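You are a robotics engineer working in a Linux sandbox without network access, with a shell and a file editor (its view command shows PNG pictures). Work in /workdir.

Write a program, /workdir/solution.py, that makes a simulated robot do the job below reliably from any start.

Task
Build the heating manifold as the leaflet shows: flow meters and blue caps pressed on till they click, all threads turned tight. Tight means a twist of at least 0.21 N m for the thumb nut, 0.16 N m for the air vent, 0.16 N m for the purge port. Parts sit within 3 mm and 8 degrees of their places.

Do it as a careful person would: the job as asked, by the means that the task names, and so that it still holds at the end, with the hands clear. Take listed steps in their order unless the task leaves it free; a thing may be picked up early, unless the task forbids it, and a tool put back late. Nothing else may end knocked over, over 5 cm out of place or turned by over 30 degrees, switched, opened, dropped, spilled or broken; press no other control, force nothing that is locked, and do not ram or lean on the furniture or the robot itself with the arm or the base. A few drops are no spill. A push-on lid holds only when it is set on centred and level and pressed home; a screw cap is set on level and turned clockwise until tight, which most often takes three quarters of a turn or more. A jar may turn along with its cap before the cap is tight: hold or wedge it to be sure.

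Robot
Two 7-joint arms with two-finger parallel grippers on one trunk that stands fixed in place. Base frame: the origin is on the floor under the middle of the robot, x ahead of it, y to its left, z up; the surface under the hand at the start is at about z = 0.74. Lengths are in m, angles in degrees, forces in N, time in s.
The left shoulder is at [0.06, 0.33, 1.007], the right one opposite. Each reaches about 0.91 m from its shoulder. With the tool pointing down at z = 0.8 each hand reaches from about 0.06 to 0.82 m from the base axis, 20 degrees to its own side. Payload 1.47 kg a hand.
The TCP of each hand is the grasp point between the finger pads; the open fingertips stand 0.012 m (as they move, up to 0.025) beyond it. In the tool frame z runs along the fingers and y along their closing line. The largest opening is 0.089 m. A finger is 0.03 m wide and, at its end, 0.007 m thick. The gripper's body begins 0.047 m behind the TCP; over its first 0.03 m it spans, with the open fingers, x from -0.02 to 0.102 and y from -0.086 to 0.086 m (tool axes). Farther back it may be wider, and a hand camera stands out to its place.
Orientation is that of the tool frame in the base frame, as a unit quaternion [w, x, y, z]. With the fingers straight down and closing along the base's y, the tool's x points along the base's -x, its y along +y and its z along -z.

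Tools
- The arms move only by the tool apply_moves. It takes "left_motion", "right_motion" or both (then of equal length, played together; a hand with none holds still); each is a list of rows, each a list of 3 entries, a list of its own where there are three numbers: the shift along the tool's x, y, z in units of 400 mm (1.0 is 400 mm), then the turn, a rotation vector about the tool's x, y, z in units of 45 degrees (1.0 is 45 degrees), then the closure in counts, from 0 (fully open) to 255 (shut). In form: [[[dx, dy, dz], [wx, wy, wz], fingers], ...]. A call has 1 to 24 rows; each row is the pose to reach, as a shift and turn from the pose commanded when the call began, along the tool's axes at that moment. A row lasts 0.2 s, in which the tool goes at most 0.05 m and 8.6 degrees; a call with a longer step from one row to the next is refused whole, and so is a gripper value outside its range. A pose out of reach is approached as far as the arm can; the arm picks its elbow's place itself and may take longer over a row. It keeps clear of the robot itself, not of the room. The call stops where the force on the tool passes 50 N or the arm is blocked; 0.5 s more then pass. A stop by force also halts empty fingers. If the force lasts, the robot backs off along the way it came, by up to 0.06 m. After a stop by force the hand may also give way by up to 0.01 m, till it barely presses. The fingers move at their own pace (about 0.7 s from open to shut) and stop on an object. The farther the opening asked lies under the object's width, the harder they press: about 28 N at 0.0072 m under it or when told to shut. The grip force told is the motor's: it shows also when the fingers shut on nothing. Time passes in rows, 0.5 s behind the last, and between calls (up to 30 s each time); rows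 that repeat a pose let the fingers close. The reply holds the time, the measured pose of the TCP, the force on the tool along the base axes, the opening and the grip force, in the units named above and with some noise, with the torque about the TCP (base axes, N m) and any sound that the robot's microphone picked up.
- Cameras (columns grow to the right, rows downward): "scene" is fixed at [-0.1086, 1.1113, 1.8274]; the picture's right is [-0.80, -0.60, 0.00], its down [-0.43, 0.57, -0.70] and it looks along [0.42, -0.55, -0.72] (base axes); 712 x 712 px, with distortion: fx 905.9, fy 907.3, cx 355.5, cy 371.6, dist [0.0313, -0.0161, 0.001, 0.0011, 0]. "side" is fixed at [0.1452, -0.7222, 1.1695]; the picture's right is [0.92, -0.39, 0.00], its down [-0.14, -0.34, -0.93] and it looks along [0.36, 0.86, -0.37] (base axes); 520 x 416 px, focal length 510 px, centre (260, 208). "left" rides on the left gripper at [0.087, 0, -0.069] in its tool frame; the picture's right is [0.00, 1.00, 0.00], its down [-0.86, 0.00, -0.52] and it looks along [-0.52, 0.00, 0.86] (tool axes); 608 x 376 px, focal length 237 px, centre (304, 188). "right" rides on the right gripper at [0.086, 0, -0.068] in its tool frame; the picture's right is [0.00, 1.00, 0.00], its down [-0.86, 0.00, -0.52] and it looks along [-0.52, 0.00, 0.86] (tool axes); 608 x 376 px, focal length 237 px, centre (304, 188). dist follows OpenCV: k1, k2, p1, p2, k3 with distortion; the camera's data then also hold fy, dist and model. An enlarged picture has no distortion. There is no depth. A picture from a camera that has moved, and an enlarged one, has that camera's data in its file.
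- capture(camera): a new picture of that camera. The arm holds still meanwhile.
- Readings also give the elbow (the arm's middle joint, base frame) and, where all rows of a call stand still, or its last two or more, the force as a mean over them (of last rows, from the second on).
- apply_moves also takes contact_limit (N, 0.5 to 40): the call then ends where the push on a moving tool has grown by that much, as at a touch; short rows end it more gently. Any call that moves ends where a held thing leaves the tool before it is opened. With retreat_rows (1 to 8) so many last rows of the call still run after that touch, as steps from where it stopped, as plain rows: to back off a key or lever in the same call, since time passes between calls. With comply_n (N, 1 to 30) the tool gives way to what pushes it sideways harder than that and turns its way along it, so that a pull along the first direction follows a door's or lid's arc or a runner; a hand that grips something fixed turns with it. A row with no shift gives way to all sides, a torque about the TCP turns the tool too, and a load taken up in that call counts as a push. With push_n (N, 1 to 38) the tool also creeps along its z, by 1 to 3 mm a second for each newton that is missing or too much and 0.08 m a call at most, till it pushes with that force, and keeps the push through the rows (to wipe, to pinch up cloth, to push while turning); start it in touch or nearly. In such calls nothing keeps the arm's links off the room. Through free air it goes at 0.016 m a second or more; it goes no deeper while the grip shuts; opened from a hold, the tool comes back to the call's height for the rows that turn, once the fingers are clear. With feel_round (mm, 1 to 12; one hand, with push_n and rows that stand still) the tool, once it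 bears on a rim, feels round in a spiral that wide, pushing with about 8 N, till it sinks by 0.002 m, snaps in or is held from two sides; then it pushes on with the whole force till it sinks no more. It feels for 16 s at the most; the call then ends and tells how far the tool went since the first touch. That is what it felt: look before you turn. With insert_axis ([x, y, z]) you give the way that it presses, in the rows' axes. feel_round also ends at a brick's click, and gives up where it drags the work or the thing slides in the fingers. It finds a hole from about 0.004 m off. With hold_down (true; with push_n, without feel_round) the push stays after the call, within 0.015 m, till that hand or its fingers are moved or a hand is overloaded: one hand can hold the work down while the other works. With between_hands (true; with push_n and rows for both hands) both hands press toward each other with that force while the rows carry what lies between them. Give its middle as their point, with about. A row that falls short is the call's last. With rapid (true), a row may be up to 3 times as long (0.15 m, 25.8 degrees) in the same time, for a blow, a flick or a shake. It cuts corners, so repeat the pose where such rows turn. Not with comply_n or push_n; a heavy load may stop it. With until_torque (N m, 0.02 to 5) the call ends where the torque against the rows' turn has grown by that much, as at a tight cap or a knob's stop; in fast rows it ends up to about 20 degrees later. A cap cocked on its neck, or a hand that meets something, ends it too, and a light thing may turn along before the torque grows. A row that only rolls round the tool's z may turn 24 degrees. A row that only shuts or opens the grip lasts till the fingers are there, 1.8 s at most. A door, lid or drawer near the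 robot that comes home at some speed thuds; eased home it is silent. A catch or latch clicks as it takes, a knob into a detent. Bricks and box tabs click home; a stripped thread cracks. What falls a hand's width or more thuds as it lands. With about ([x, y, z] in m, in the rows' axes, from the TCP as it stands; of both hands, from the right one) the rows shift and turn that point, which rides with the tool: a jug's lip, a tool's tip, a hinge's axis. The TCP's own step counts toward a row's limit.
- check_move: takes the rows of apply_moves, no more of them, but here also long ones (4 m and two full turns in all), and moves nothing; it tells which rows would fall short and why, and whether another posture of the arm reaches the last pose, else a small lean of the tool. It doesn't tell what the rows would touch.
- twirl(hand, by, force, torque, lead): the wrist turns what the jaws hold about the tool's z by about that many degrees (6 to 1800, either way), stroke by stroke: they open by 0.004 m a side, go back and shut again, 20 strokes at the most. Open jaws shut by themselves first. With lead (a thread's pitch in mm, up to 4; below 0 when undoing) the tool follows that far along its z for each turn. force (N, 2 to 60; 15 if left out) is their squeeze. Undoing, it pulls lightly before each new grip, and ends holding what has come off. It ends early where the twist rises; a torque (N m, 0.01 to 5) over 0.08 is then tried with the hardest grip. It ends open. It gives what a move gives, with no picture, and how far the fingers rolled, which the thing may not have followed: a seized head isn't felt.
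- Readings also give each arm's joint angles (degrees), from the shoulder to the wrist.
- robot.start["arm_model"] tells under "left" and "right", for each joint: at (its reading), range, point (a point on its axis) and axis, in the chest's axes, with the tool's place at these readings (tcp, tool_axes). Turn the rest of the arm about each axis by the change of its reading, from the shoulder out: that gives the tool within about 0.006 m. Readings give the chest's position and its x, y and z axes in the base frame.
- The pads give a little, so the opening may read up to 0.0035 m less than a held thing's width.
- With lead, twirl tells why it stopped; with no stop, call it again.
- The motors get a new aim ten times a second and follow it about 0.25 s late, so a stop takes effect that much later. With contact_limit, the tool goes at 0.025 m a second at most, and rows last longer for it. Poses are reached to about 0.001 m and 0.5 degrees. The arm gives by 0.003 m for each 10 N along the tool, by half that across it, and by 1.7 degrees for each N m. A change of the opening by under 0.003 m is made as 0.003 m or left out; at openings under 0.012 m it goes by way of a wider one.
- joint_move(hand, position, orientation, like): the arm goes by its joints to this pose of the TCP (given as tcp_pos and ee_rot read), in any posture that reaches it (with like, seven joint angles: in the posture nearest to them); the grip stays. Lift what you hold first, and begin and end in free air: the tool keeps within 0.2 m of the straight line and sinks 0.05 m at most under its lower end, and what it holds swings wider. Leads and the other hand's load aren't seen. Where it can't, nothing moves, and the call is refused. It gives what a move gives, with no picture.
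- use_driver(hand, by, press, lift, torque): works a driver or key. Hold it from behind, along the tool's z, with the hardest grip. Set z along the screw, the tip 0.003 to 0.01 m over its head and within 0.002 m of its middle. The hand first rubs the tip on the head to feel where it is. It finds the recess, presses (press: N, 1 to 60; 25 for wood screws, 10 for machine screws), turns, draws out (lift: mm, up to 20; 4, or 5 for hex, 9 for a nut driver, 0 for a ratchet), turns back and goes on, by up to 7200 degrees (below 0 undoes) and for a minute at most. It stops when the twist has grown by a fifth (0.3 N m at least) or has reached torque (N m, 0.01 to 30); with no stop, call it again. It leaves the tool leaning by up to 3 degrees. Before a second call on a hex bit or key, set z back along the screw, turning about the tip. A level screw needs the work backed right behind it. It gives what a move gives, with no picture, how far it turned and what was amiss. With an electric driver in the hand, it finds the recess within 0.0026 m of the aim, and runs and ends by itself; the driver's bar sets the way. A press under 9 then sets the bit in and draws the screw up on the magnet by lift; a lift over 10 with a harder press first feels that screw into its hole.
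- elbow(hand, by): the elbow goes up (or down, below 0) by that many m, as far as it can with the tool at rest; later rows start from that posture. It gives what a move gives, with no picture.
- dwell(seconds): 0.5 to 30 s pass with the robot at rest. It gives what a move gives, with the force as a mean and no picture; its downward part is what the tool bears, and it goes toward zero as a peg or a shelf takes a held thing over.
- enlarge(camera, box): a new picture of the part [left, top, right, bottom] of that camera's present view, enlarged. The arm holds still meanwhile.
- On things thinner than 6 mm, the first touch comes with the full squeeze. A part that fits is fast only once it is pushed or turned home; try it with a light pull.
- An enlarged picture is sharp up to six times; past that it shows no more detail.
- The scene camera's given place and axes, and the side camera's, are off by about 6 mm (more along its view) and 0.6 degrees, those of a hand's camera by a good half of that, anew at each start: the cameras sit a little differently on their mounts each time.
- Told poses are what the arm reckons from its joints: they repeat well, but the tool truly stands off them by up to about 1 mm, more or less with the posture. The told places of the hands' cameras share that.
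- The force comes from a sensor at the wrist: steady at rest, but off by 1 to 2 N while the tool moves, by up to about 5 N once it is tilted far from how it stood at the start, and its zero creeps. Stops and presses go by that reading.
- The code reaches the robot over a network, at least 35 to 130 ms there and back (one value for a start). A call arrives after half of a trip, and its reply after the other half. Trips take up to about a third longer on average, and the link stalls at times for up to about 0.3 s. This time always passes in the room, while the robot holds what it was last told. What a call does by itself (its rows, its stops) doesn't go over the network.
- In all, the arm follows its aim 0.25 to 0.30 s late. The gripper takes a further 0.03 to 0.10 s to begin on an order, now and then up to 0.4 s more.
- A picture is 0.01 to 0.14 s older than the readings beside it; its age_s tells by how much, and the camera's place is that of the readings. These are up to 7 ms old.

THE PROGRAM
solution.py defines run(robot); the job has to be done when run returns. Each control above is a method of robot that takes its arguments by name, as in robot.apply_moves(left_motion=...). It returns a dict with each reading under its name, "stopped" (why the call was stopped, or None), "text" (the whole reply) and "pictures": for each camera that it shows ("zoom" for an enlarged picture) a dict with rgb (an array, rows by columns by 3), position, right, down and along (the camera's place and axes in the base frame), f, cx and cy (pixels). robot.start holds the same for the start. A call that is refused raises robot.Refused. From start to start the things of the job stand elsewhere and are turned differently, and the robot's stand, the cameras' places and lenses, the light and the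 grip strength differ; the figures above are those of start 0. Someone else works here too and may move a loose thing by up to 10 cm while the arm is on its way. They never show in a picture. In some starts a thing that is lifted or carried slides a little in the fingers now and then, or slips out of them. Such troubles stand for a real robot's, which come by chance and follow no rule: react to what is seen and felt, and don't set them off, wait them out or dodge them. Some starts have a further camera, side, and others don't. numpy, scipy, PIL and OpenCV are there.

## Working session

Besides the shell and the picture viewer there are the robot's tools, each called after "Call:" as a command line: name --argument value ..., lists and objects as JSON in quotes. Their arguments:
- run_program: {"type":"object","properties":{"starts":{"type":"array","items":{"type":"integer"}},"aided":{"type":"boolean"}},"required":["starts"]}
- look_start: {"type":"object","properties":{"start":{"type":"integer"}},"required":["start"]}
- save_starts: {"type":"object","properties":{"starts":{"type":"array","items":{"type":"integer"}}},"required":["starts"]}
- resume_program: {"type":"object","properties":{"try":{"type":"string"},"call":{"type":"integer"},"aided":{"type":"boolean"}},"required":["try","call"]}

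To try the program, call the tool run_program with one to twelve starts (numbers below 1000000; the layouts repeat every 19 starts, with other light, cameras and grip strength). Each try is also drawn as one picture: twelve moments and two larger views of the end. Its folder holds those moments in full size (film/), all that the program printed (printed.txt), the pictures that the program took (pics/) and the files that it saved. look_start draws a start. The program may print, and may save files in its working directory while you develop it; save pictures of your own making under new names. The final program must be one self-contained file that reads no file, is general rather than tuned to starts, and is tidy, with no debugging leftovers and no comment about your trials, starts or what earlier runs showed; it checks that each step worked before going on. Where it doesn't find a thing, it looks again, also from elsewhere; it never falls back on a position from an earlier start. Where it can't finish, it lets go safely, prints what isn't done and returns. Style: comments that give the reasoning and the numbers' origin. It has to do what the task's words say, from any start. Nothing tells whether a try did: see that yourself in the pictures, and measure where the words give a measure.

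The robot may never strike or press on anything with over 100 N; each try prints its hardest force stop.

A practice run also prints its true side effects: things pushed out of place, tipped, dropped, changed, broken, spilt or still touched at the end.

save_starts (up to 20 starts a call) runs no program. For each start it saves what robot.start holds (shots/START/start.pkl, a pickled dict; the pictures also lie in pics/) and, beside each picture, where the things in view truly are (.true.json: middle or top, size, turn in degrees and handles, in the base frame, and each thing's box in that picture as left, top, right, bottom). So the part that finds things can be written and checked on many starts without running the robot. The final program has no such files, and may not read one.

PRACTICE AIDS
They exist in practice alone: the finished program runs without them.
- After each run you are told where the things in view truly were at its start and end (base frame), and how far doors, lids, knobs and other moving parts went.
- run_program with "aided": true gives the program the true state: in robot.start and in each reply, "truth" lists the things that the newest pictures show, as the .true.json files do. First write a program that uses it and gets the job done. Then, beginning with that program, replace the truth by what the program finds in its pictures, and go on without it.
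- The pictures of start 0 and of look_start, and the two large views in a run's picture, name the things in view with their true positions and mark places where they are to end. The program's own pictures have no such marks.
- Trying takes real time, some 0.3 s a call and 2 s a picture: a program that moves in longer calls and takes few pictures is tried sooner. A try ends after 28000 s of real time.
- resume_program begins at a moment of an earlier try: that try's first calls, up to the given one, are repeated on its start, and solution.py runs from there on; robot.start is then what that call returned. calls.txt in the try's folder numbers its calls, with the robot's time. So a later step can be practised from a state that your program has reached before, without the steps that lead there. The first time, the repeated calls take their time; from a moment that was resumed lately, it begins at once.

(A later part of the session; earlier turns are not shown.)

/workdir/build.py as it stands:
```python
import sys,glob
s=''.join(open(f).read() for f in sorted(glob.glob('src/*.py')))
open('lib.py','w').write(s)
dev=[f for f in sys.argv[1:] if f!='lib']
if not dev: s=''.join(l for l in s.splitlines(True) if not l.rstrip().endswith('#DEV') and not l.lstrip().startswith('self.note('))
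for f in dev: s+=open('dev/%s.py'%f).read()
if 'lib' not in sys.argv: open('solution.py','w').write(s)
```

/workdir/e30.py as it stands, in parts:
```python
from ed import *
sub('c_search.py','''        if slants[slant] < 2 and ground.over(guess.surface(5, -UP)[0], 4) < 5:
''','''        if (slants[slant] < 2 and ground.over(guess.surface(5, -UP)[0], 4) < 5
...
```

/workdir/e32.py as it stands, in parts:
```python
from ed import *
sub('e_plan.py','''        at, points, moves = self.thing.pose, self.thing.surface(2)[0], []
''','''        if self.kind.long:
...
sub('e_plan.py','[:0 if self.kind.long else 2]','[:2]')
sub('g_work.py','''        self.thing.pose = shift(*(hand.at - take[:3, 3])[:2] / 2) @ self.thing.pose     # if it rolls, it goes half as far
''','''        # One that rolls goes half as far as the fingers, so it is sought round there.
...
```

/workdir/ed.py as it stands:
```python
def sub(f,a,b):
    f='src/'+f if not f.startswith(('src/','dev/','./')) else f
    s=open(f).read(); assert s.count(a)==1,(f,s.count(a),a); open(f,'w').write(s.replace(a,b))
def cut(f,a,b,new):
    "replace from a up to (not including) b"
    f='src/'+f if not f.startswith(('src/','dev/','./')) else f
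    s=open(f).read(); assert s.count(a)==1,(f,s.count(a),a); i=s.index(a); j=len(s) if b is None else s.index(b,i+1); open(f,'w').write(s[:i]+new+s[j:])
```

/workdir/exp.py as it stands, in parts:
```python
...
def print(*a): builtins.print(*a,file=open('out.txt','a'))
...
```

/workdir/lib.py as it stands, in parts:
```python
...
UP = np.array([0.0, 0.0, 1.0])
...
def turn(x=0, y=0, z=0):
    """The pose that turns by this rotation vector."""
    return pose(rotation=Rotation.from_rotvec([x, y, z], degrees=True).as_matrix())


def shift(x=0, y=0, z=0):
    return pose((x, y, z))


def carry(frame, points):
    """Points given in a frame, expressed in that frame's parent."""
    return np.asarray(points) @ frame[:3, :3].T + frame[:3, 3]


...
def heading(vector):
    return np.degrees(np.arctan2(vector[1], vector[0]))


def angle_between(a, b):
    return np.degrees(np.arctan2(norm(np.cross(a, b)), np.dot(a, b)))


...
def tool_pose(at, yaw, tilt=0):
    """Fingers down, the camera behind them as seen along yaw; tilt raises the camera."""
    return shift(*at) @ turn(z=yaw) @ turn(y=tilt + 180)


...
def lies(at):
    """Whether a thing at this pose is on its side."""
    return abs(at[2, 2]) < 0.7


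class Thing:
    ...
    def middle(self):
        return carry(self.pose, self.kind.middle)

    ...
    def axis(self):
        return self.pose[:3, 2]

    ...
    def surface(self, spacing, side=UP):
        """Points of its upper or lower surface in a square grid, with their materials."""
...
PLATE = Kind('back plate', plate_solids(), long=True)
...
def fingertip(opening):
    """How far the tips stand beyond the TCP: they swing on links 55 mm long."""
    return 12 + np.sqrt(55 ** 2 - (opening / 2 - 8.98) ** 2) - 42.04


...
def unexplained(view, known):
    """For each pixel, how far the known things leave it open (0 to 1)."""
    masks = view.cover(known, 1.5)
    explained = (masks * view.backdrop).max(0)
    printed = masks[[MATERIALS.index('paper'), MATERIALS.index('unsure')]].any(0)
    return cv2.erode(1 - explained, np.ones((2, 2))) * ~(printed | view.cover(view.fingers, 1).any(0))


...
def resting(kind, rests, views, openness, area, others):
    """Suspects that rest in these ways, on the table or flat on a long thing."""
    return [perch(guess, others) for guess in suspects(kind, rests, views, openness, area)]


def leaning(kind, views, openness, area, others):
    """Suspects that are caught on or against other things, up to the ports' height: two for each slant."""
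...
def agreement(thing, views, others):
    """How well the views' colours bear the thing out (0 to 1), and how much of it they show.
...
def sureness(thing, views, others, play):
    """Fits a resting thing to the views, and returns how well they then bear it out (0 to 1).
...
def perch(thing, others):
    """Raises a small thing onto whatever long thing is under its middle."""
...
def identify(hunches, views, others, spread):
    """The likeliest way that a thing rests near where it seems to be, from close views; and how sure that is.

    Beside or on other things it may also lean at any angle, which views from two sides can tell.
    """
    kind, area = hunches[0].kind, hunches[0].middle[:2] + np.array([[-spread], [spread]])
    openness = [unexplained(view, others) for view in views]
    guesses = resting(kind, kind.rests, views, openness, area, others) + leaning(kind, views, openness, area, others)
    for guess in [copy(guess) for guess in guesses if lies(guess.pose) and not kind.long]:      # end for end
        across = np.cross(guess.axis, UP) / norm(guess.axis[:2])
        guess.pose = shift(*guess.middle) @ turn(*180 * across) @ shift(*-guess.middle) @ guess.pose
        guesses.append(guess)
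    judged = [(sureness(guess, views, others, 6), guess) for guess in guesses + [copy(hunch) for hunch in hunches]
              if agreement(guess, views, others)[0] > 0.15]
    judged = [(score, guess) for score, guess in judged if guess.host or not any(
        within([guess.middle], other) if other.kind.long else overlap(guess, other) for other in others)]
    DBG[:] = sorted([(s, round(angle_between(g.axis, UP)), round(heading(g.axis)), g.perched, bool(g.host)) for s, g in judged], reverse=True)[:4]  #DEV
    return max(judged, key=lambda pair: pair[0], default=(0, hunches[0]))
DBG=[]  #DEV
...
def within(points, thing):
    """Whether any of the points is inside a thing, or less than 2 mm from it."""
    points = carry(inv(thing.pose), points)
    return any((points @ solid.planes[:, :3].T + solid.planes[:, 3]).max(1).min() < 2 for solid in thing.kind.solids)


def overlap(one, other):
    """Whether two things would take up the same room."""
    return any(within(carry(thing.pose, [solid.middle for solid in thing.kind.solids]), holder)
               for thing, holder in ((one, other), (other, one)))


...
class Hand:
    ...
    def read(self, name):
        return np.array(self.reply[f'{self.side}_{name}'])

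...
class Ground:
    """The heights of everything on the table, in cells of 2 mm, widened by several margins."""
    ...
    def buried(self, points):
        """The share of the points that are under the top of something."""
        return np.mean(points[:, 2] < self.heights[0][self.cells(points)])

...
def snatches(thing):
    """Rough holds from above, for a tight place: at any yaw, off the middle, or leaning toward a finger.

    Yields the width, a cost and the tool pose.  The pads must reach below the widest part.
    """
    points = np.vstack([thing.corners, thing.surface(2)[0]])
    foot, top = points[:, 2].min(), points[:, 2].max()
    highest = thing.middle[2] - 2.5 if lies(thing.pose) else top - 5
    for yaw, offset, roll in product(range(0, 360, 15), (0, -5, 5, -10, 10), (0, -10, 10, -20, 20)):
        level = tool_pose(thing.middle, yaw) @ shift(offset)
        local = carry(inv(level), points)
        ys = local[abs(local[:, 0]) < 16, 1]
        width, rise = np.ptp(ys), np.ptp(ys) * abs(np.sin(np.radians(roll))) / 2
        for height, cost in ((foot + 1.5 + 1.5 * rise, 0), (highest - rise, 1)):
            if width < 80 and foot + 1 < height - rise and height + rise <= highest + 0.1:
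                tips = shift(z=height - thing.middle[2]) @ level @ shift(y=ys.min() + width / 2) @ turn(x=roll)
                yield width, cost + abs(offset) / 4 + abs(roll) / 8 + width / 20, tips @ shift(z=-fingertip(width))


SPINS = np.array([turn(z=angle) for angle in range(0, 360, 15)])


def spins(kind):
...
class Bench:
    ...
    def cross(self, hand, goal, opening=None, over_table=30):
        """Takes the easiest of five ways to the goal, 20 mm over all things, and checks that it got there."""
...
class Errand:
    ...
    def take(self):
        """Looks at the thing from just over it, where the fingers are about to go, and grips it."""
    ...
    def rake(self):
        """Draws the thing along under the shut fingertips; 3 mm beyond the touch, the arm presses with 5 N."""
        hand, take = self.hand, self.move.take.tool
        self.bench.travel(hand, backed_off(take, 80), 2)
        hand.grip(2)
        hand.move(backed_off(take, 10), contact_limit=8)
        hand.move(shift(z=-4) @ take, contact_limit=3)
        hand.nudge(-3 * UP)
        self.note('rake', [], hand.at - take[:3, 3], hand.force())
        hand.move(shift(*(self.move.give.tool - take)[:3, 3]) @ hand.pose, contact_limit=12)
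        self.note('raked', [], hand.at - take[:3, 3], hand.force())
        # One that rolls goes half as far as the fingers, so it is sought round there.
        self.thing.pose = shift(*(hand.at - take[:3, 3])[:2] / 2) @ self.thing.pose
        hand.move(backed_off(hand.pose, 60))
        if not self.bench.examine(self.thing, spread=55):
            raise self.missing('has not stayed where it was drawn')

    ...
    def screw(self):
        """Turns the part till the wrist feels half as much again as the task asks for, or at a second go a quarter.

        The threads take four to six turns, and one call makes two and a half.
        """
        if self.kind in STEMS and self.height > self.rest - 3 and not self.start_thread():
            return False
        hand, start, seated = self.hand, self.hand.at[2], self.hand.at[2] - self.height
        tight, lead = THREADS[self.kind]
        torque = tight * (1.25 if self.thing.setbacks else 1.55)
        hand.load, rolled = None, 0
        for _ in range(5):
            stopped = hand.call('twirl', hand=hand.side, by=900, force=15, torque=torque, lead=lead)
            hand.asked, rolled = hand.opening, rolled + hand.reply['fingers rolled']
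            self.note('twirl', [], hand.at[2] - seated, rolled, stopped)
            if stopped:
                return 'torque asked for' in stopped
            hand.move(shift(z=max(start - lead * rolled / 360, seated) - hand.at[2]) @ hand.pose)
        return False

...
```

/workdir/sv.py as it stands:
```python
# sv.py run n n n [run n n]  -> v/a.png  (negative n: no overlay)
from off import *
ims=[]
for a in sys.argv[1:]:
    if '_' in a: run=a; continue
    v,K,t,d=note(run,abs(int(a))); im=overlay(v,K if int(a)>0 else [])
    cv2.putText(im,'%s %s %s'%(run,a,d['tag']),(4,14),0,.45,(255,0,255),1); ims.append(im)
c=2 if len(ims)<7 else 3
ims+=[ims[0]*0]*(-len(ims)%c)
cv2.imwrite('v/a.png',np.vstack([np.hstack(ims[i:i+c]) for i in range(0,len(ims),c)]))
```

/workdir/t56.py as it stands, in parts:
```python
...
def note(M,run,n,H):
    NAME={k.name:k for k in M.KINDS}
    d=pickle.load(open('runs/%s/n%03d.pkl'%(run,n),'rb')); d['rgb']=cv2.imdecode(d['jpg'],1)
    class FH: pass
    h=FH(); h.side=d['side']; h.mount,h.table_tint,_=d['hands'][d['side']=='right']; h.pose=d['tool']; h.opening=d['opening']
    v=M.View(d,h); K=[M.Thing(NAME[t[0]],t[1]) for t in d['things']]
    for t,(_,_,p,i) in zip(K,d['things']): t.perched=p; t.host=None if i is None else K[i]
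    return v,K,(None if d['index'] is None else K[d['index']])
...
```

View /workdir/v/a.png

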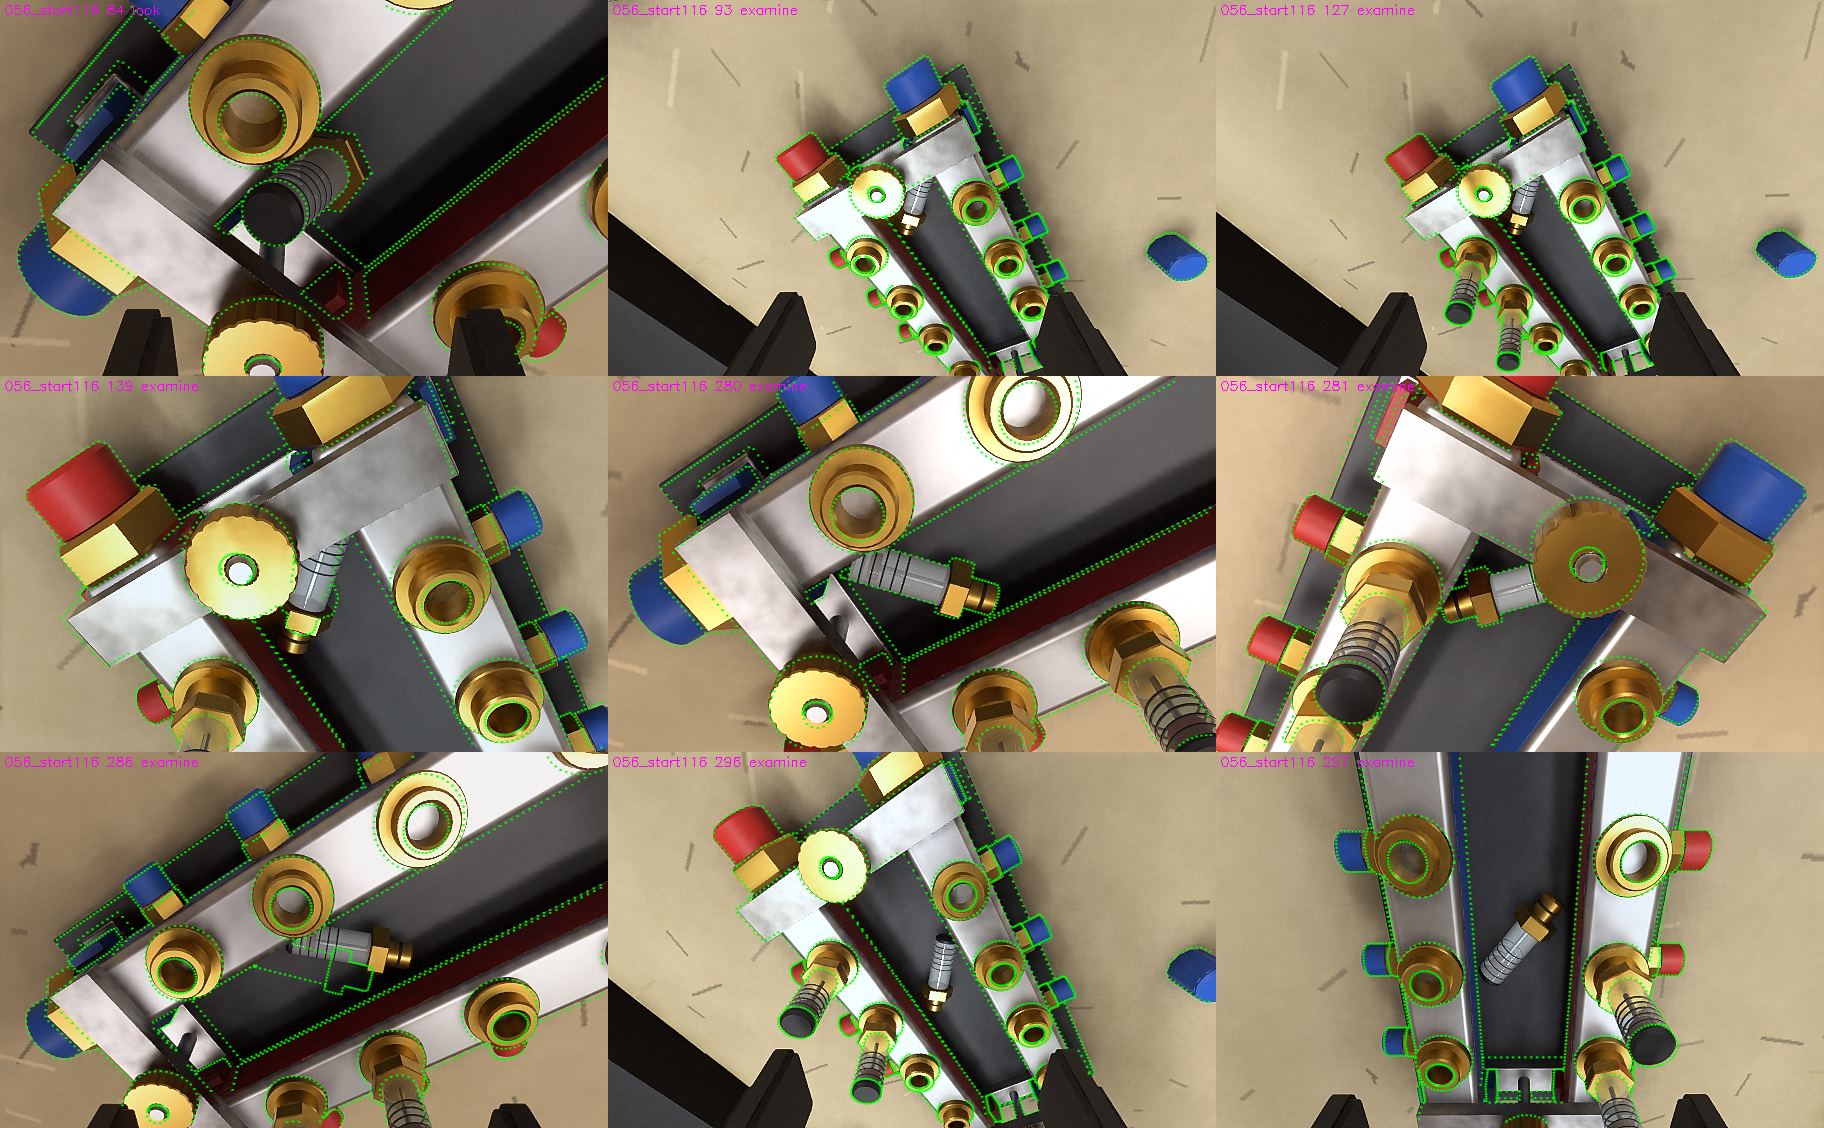

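```bash
cd /workdir && grep -vE ' (bear|line|hold|down|twirl|inspect|heard|review|group|gone|rests) ' runs/056_start117/out.txt | awk '/DROP valve insert/{p=1} p' | sed -E 's/ (True|False) (True|False)\)/)/g' | cut -c1-150 | head -24; grep -E 'holds|twirl (port|vent)|rake|DROP' runs/056_start117/out.txt | cut -c1-130; grep -B2 'holds' runs/056_start117/out.txt | grep bear | cut -c1-150
```

```text
1062 DROP valve insert [ -1.2  92.1 110.9]
1067 TROUBLE  the valve insert slipped out of the left hand
1101 examine insert n206 n207 [413.1 237.2  14. ] (0.19 121 -85) (0.16 67 107) (0.14 89 -10) (0.13 73 57)
1101 plan insert right [ 585.7 -161.5   14. ] 4.48 return bar [457.4 225.3] [0, 0] 18.80
1104 look insert n208 0.76 (0.86 1.00) [-0.2 -0.3 -0. ]
1137 plan insert right [ 290.6 -365.8   14. ] 4.63 return bar [458.8 173.7] [0, 0] 18.80
1141 look insert n212 0.74 (0.86 1.00) [-1.   0.2 -0. ]
1170 TROUBLE  no valve insert is in sight
1198 found insert [403.9 212.8  15.9] 139.38 0.32
1206 examine insert n224 n225 [405.4 212.5  15.6] (0.35 141 36) (0.33 22 39) (0.33 161 33) (0.32 32 36)
1206 plan insert left [405.4 212.5  15.6] 7.25 None [580. 196.] [0, 0] 22.09
1213 look insert n226 0.28 (0.47 1.00) [-2.9  0.9 -1.1]
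1219 TROUBLE  the valve insert is not between the fingers, which shut to 0 mm
1253 examine insert n235 n236 [402.6 213.4  14.5] (0.29 137 49) (0.28 152 75) (0.27 32 16) (0.26 45 56)
1253 TROUBLE  no valve insert is in sight
1281 found insert [405.  218.1  16.4] 145.57 0.29
1289 examine insert n245 n246 [405.7 217.4  13.7] (0.30 176 29) (0.29 35 39) (0.29 34 42) (0.28 12 -124)
1289 plan insert right [405.7 217.4  13.7] 7.20 None [580.  74.] [0, 0] 19.02
1292 look insert n247 0.28 (0.41 0.99) [ 0.5  0.5 -2.7]
1298 TROUBLE  the valve insert is not between the fingers, which shut to 0 mm
1325 found insert [404.5 215.2  16.3] 86.86 0.47
1333 examine insert n256 n257 [405.  215.   14.8] (0.46 91 6) (0.46 90 7) (0.46 91 7) (0.46 91 9)
1341 examine insert n258 n259 [405.1 215.   15. ] (0.46 92 5) (0.45 91 6) (0.45 91 6) (0.45 91 6)
1341 plan insert right [405.1 215.   15. ] 9.41 None [406.2 187.7] [0, 0] 0
168 DROP thumb nut [ 3.8 88.  90.1]
253 rake nut [0.1 1.  0.2] [-0.8 -1.5  5.2]
255 raked nut [  0.3 -47.    0.2] [-0.6  1.4  4.9]
571 DROP flow meter [-5.1 85.  79.5]
842 DROP lock ring [ 5.3 84.5 92.2]
988 rake ring [ 0.3 -0.5 -5.1] [-2.6  0.6  5.4]
990 raked ring [  0.2 -50.3  -7.4] [-0.7  0.2 -0.3]
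1062 DROP valve insert [ -1.2  92.1 110.9]
1347 rake insert [-0.3  0.1  0.8] [0.9 1.2 1.1]
1349 raked insert [ 14.5 -26.3  -0. ] [-0.4  0.4  0.2]
1504 DROP valve cap [ 6.7 89.9 95.4]
1627 rake cap [0.7 0.8 0.6] [0.5 0.5 4.8]
1629 raked cap [  0.7 -12.4   3.4] [0.6 0.6 2.4]
1652 rake cap [1.3 1.6 0.7] [ 0.  -0.1  4.5]
1654 raked cap [  1.2 -49.5  -1.7] [0.5 0.4 0.3]
1904 holds port 2 4.40 4.40 [ 6.1 -1.8 -3.7]
1906 twirl port 0.80 900.00 None
1908 twirl port 0.20 1370.00 the twist at the wrist rose to the torque asked for
1960 DROP air vent [ -2.3 -83.   89.4]
2130 holds vent 4 4.29 4.39 [ 3.6 -5.9 -5.4]
2132 twirl vent 1.59 900.00 None
2134 twirl vent 0.19 1383.00 the twist at the wrist rose to the torque asked for
1901 bear port 6.1/0.7 5.0/1.2 5.0/3.1 | 4.99 [-0.8 -0.1 -5. ] [-2.1 -0.7 -3.1] 
2125 bear vent 5.4/1.4 5.4/6.3 | 5.38 [ 0.8 -0.  -5.4] [-3.8  2.6 -6.3] 
```

```bash
cd /workdir && python3 sv.py 056_start117 206 207 224 225 245 246 && python3 - <<'E'
import cv2; im=cv2.imread('/workdir/v/a.png'); print(im.shape)
E
```

```text
(1128, 1216, 3)
```

View /workdir/v/a.png

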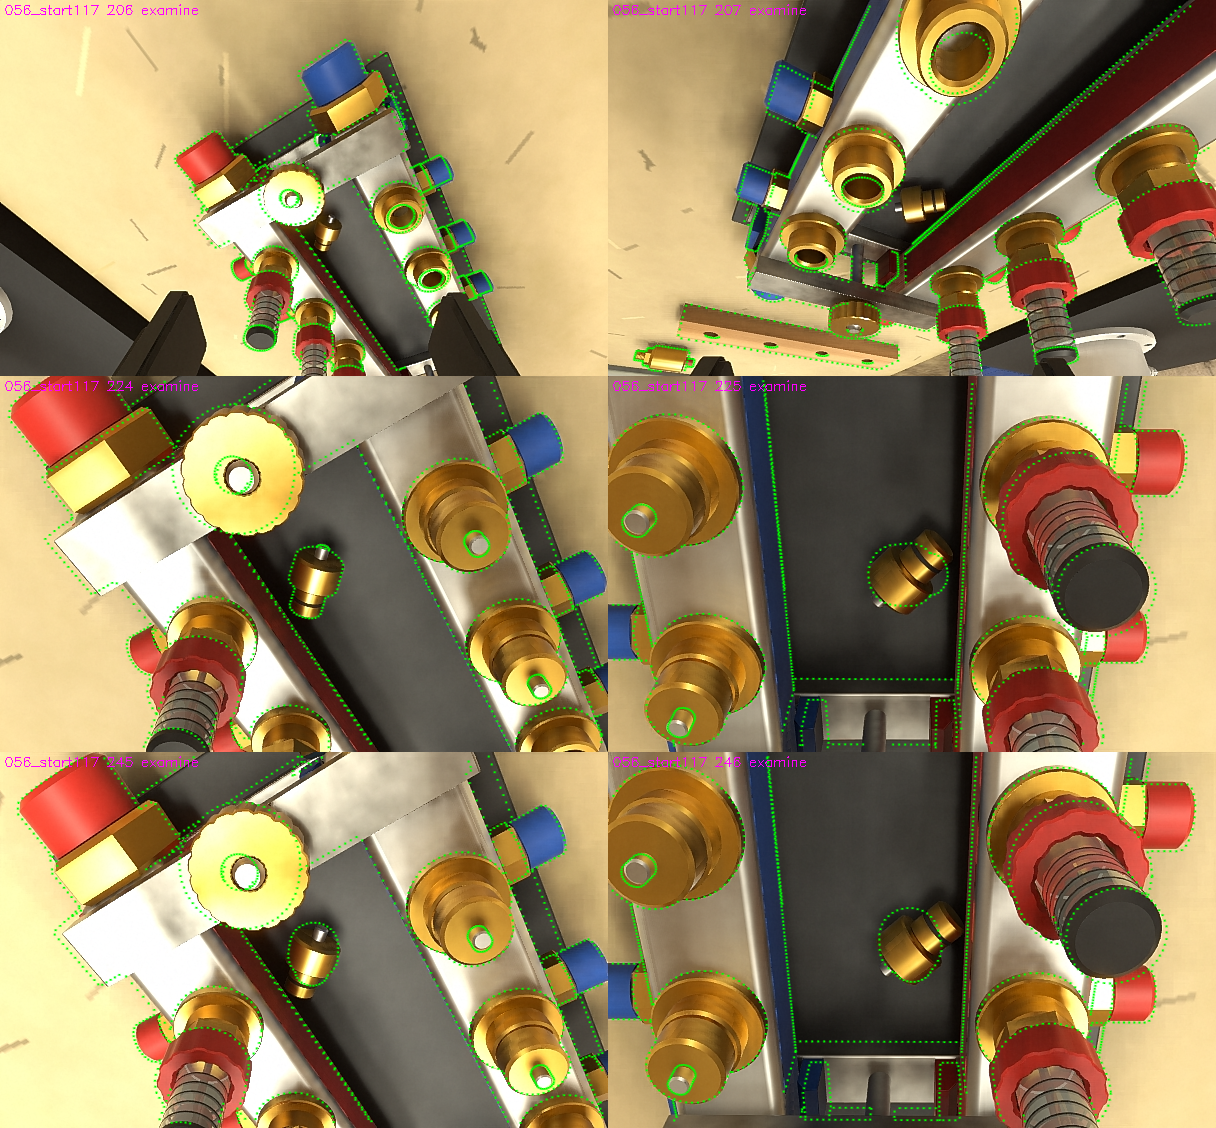

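```bash
cd /workdir && cp lib.py lib_old.py && cat > e33.py <<'E'
from ed import *
cut('c_search.py','''    kind, area = hunches[0].kind''','DBG=[]','''    def judge(guesses):
        judged = [(sureness(guess, views, others, 6), guess) for guess in guesses
                  if agreement(guess, views, others)[0] > 0.15]
        return [(score, guess) for score, guess in judged if guess.host or not any(
            within([guess.middle], other) if other.kind.long else overlap(guess, other) for other in others)]

    kind, area = hunches[0].kind, hunches[0].middle[:2] + np.array([[-spread], [spread]])
    openness = [unexplained(view, others) for view in views]
    guesses = resting(kind, kind.rests, views, openness, area, others) + leaning(kind, views, openness, area, others)
    for guess in [copy(guess) for guess in guesses if lies(guess.pose) and not kind.long]:      # end for end
        across = np.cross(guess.axis, UP) / norm(guess.axis[:2])
        guess.pose = shift(*guess.middle) @ turn(*180 * across) @ shift(*-guess.middle) @ guess.pose
        guesses.append(guess)
    judged = judge(guesses + [copy(hunch) for hunch in hunches])
    score, best = max(judged, key=lambda pair: pair[0], default=(0, hunches[0]))
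    if score < 0.55 and not kind.long:      # the place is often right where the pose is not
        guesses = [perch(Thing(kind, shift(*best.middle[:2]) @ turn(z=yaw) @ rest), others)
                   for rest in kind.rests for yaw in range(0, 360, 20 if abs(rest[2, 2]) < 0.99 else 360)]
        judged += judge(sorted(guesses, key=lambda guess: -agreement(guess, views, others)[0])[:8])
    DBG[:] = sorted([(s, round(angle_between(g.axis, UP)), round(heading(g.axis)), g.perched, bool(g.host)) for s, g in judged], reverse=True)[:4]  #DEV
    return max(judged, key=lambda pair: pair[0], default=(0, hunches[0]))
''')
cut('e_plan.py','''    points = np.vstack([thing.corners, thing.surface(2)[0]])''','SPINS = ','''    points = np.vstack([thing.corners, thing.surface(2)[0]])
    foot, top = points[:, 2].min(), points[:, 2].max()
    highest = thing.middle[2] - 2.5 if lies(thing.pose) else top - 5
    for low, cost in ((foot + 1.5, 0), (highest - 9, 0.7), (highest, 1.5)):
        met = points[points[:, 2] > low - 8]        # what is well under the fingertips is not in their way
        for yaw, offset, roll in product(range(0, 360, 15), (0, -5, 5, -10, 10), (0, -10, 10, -20, 20)):
            level = tool_pose((met.min(0) + met.max(0)) / 2, yaw) @ shift(offset)
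            local = carry(inv(level), met)
            ys = local[abs(local[:, 0]) < 16, 1]
            width, rise = np.ptp(ys), np.ptp(ys) * abs(np.sin(np.radians(roll))) / 2
            height = low - rise if cost else low + 1.5 * rise
            if width < 80 and foot + 1 < height - rise and height + rise <= highest + 0.1:
                tips = shift(z=height - level[2, 3]) @ level @ shift(y=ys.min() + width / 2) @ turn(x=roll)
                yield width, cost + abs(offset) / 4 + abs(roll) / 8 + width / 20, tips @ shift(z=-fingertip(width))


''')
sub('g_work.py','''        # One that rolls goes half as far as the fingers, so it is sought round there.
        self.thing.pose = shift(*(hand.at - take[:3, 3])[:2] / 2) @ self.thing.pose
''','''        self.thing.pose = shift(*(hand.at - take[:3, 3])[:2]) @ self.thing.pose
''')
sub('g_work.py','self.height > self.rest - 3 and','self.height > 3 and')
E
python3 e33.py; python3 build.py lib
cat > t63.py <<'E'
# identify old vs new on given examine notes; hunch = logged result, offset
import sys,re,time,numpy as np
sys.argv,args=sys.argv[:1],sys.argv[1:]
from t56 import note,lib,lib_old
for a in args:
    if '_' in a: run=a; L=open('runs/%s/out.txt'%run).read(); continue
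    m=re.search(r'examine (\w+) n%03d n\d+ \[([^\]]*)\]'%int(a),L); p=np.array(m[2].split(),float); out=[]
    for M in (lib_old,lib):
        (v,K,t),(w,_,_)=note(M,run,int(a),0),note(M,run,int(a)+1,0)
        kind=[k for k in M.KINDS if k.name.endswith(m[1])][0]; t0=time.time()
        s,g=M.identify([M.Thing(kind,M.shift(*p[:2]+(8,-8))@kind.rests[0])],[v,w],[k for k in K if k is not t],45)
        out.append('%.2f %s %3.0f %4.0f %.1fs'%(s,g.middle.round(),M.angle_between(g.axis,M.UP),M.heading(g.axis),time.time()-t0))
    print(m[1],a,*out,sep=' | ',flush=True)
E
(timeout 400 python3 t63.py 056_start117 206 224 235 245 256 055_start121 20 > t63a.txt 2>&1 &); timeout 400 python3 t63.py 056_start116 93 127 137 139 149 175 177 179 181 250 276 286 161 191; cat t63a.txt
```

```text
meter | 93 | 0.24 [484. 185.  16.]  90 -128 1.9s | 0.25 [489. 188.  16.]  98 -134 2.5s
meter | 127 | 0.25 [485. 183.   8.]  99   28 1.6s | 0.25 [485. 183.   8.]  99   28 2.4s
meter | 137 | 0.35 [481. 182.   9.]  57   41 2.5s | 0.35 [481. 182.   9.]  57   41 3.0s
meter | 139 | 0.34 [483. 181.  13.]  86   49 1.9s | 0.40 [482. 183.   7.]  88   44 2.6s
meter | 149 | 0.35 [480. 180.  14.]  65   45 2.2s | 0.35 [480. 180.  14.]  65   45 2.7s
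meter | 175 | 0.36 [483. 181.  11.]  96   50 1.8s | 0.36 [483. 181.  11.]  96   50 2.5s
meter | 177 | 0.40 [479. 182.   7.]  64   32 2.2s | 0.40 [479. 182.   7.]  64   32 2.9s
meter | 179 | 0.23 [482. 180.  10.]  94   12 1.8s | 0.32 [480. 185.   9.] 103   47 2.7s
meter | 181 | 0.13 [489. 176.  41.]  49   38 1.7s | 0.25 [490. 185.  17.]  90 -150 2.4s
meter | 250 | 0.45 [482. 187.   7.]  56   30 2.4s | 0.45 [482. 187.   7.]  56   30 3.3s
meter | 276 | 0.40 [479. 180.  14.] 106   45 2.6s | 0.40 [479. 180.  14.] 106   45 3.5s
meter | 286 | 0.14 [510. 107.  61.] 161   30 1.9s | 0.18 [514. 110.  63.]  89 -146 2.7s
meter | 161 | 0.22 [859. 254.  72.]  51  169 1.1s | 0.27 [864. 252.  10.]  94  177 1.4s
meter | 191 | 0.28 [745. 255.  19.]  90   91 1.9s | 0.28 [745. 255.  19.]  90   91 2.4s
insert | 206 | 0.32 [421. 248.  76.] 161 -135 2.7s | 0.32 [421. 248.  76.] 161 -135 3.9s
insert | 224 | 0.33 [407. 212.   8.] 153 -118 2.6s | 0.33 [407. 212.   8.] 153 -118 4.4s
insert | 235 | 0.28 [405. 216.  18.] 153   85 2.1s | 0.40 [404. 216.  14.]  90   41 3.2s
insert | 245 | 0.29 [406. 217.  12.] 172  -87 2.0s | 0.41 [403. 216.  14.]  91   40 3.4s
insert | 256 | 0.46 [405. 215.  15.]  90    7 2.7s | 0.47 [405. 215.  15.]  92    6 4.1s
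port | 20 | 0.45 [402. 151.  30.] 178  176 2.3s | 0.45 [402. 151.  30.] 178  176 3.2s
```

```bash
cd /workdir && cat > e34.py <<'E'
from ed import *
cut('c_search.py','''    def judge(guesses):''','''    kind, area = hunches[0].kind''','''    def possible(guess):
        """Only a thing in its hole may reach into another, and none sinks into the plate or the table."""
        return guess.host or (kind.long or floor.buried(guess.corners + 3 * UP) < 0.05) and not any(
            within([guess.middle], other) if other.kind.long else overlap(guess, other) for other in others)

    def judge(guesses):
        judged = [(sureness(guess, views, others, 6), guess) for guess in guesses
                  if agreement(guess, views, others)[0] > 0.15]
        return [(score, guess) for score, guess in judged if possible(guess)]

    floor = Ground([other for other in others if other.kind is PLATE])
''')
E
python3 e34.py; python3 build.py lib
(timeout 400 python3 t63.py 056_start117 206 224 235 245 256 055_start121 20 > t63a.txt 2>&1 &); timeout 400 python3 t63.py 056_start116 93 127 137 139 149 175 177 179 181 250 276 286 161 191; cat t63a.txt
```

```text
meter | 93 | 0.24 [484. 185.  16.]  90 -128 1.7s | 0.20 [479. 192.  33.] 138   -1 2.4s
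meter | 127 | 0.25 [485. 183.   8.]  99   28 1.5s | 0.21 [491. 200.  56.] 178  -34 2.2s
meter | 137 | 0.35 [481. 182.   9.]  57   41 2.1s | 0.22 [496. 214.  87.] 159   -2 3.1s
meter | 139 | 0.34 [483. 181.  13.]  86   49 2.2s | 0.33 [487. 203.  73.] 157  -90 2.9s
meter | 149 | 0.35 [480. 180.  14.]  65   45 2.4s | 0.26 [481. 175.  14.]  98   12 3.2s
meter | 175 | 0.36 [483. 181.  11.]  96   50 2.1s | 0.26 [487. 204.  70.] 156  -83 2.8s
meter | 177 | 0.40 [479. 182.   7.]  64   32 2.4s | 0.32 [475. 177.  12.]  80   40 3.2s
meter | 179 | 0.23 [482. 180.  10.]  94   12 2.0s | 0.16 [496. 159.  63.] 153   90 2.3s
meter | 181 | 0.13 [489. 176.  41.]  49   38 1.6s | 0.25 [490. 185.  17.]  90 -150 2.3s
meter | 250 | 0.45 [482. 187.   7.]  56   30 2.1s | 0.22 [488. 179.  14.]  87    2 2.7s
meter | 276 | 0.40 [479. 180.  14.] 106   45 2.1s | 0.36 [485. 210.  83.] 164  -96 2.7s
meter | 286 | 0.14 [510. 107.  61.] 161   30 1.5s | 0.18 [514. 110.  63.]  89 -146 2.1s
meter | 161 | 0.22 [859. 254.  72.]  51  169 0.8s | 0.27 [864. 252.  10.]  94  177 1.2s
meter | 191 | 0.28 [745. 255.  19.]  90   91 1.5s | 0.28 [745. 255.  19.]  90   91 2.2s
insert | 206 | 0.32 [421. 248.  76.] 161 -135 2.7s | 0.32 [421. 248.  76.] 161 -135 3.4s
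insert | 224 | 0.33 [407. 212.   8.] 153 -118 2.5s | 0.29 [407. 212.   9.]  82   46 4.3s
insert | 235 | 0.28 [405. 216.  18.] 153   85 2.1s | 0.40 [404. 216.  14.]  90   41 3.1s
insert | 245 | 0.29 [406. 217.  12.] 172  -87 2.0s | 0.15 [454. 210.  72.] 160  -61 3.5s
insert | 256 | 0.46 [405. 215.  15.]  90    7 2.8s | 0.47 [405. 215.  15.]  92    6 4.4s
port | 20 | 0.45 [402. 151.  30.] 178  176 2.3s | 0.45 [402. 151.  30.] 178  176 3.2s
```

```bash
cd /workdir && md5sum solution.py final_v1.py && ls && cat e34.py 2>/dev/null | head -80
```

```text
a28ab9128cc2f14ce8ff1c9c9535bcc0  solution.py
086a3294ab585f1d9fa703f1dd6291c6  final_v1.py
S.pkl
base.py
before_wrap.py
build.py
cal.pkl
cal0.npy
casts.npy
col.pkl
dev
e1.py
e10.py
e11.py
e12.py
e13.py
e14.py
e15.py
e16.py
e17.py
e18.py
e19.py
e2.py
e20.py
e21.py
e22.py
e23.py
e24.py
e25.py
e26.py
e27.py
e28.py
e29.py
e3.py
e30.py
e31.py
e32.py
e33.py
e34.py
e4.py
e5.py
e6.py
e7.py
e8.py
e9.py
ed.py
exp.py
final_v1.py
fit0.py
found.pkl
lg.sh
lib.py
lib_old.py
lint.py
mkrestore.py
mont.py
o1.txt
o2.txt
off.py
pics
plot.py
pv.py
runs
shots
show.py
slips.py
solution.py
src
src_bak_ctx8
src_bak_ctx9
start0
sv.py
sv2.py
t1.py
t10.py
t11.py
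t12.py
t13.py
t14.py
t15.py
t16.py
t17.py
t18.py
t19.py
t2.py
t20.py
t21.py
t22.py
t23.out
t23.py
t24.py
t25.py
t26.py
t3.py
t30.py
t31.py
t32.py
t33.py
t34.py
t35.py
t36.py
t37.py
t38.py
t39.py
t4.py
t40.py
t41.py
t42.py
t43.py
t44.py
t45.py
t46.py
t47.py
t48.py
t49.py
t5.py
t50.py
t51.py
t52.py
t53.py
t54.py
t55.py
t56.py
t56a.txt
t56b.txt
t57.py
t58.py
t59.py
t6.py
t60.py
t61.py
t61a.txt
t61b.txt
t62.py
t63.py
t63a.txt
t7.py
t8.py
t9.py
top.py
tr.sh
v
x3.npy
from ed import *
cut('c_search.py','''    def judge(guesses):''','''    kind, area = hunches[0].kind''','''    def possible(guess):
        """Only a thing in its hole may reach into another, and none sinks into the plate or the table."""
        return guess.host or (kind.long or floor.buried(guess.corners + 3 * UP) < 0.05) and not any(
            within([guess.middle], other) if other.kind.long else overlap(guess, other) for other in others)

    def judge(guesses):
        judged = [(sureness(guess, views, others, 6), guess) for guess in guesses
                  if agreement(guess, views, others)[0] > 0.15]
        return [(score, guess) for score, guess in judged if possible(guess)]

    floor = Ground([other for other in others if other.kind is PLATE])
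''')
```

```bash
cd /workdir && wc -l src/*.py && cat build.py && cat t63.py
```

```text
    94 src/a_base.py
   203 src/b_shapes.py
   262 src/c_fit.py
   288 src/c_search.py
   205 src/d_hand.py
   382 src/e_plan.py
   201 src/f_bench.py
   547 src/g_work.py
  2182 total
import sys,glob
s=''.join(open(f).read() for f in sorted(glob.glob('src/*.py')))
open('lib.py','w').write(s)
dev=[f for f in sys.argv[1:] if f!='lib']
if not dev: s=''.join(l for l in s.splitlines(True) if not l.rstrip().endswith('#DEV') and not l.lstrip().startswith('self.note('))
for f in dev: s+=open('dev/%s.py'%f).read()
if 'lib' not in sys.argv: open('solution.py','w').write(s)
# identify old vs new on given examine notes; hunch = logged result, offset
import sys,re,time,numpy as np
sys.argv,args=sys.argv[:1],sys.argv[1:]
from t56 import note,lib,lib_old
for a in args:
    if '_' in a: run=a; L=open('runs/%s/out.txt'%run).read(); continue
    m=re.search(r'examine (\w+) n%03d n\d+ \[([^\]]*)\]'%int(a),L); p=np.array(m[2].split(),float); out=[]
    for M in (lib_old,lib):
        (v,K,t),(w,_,_)=note(M,run,int(a),0),note(M,run,int(a)+1,0)
        kind=[k for k in M.KINDS if k.name.endswith(m[1])][0]; t0=time.time()
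        s,g=M.identify([M.Thing(kind,M.shift(*p[:2]+(8,-8))@kind.rests[0])],[v,w],[k for k in K if k is not t],45)
        out.append('%.2f %s %3.0f %4.0f %.1fs'%(s,g.middle.round(),M.angle_between(g.axis,M.UP),M.heading(g.axis),time.time()-t0))
    print(m[1],a,*out,sep=' | ',flush=True)
```

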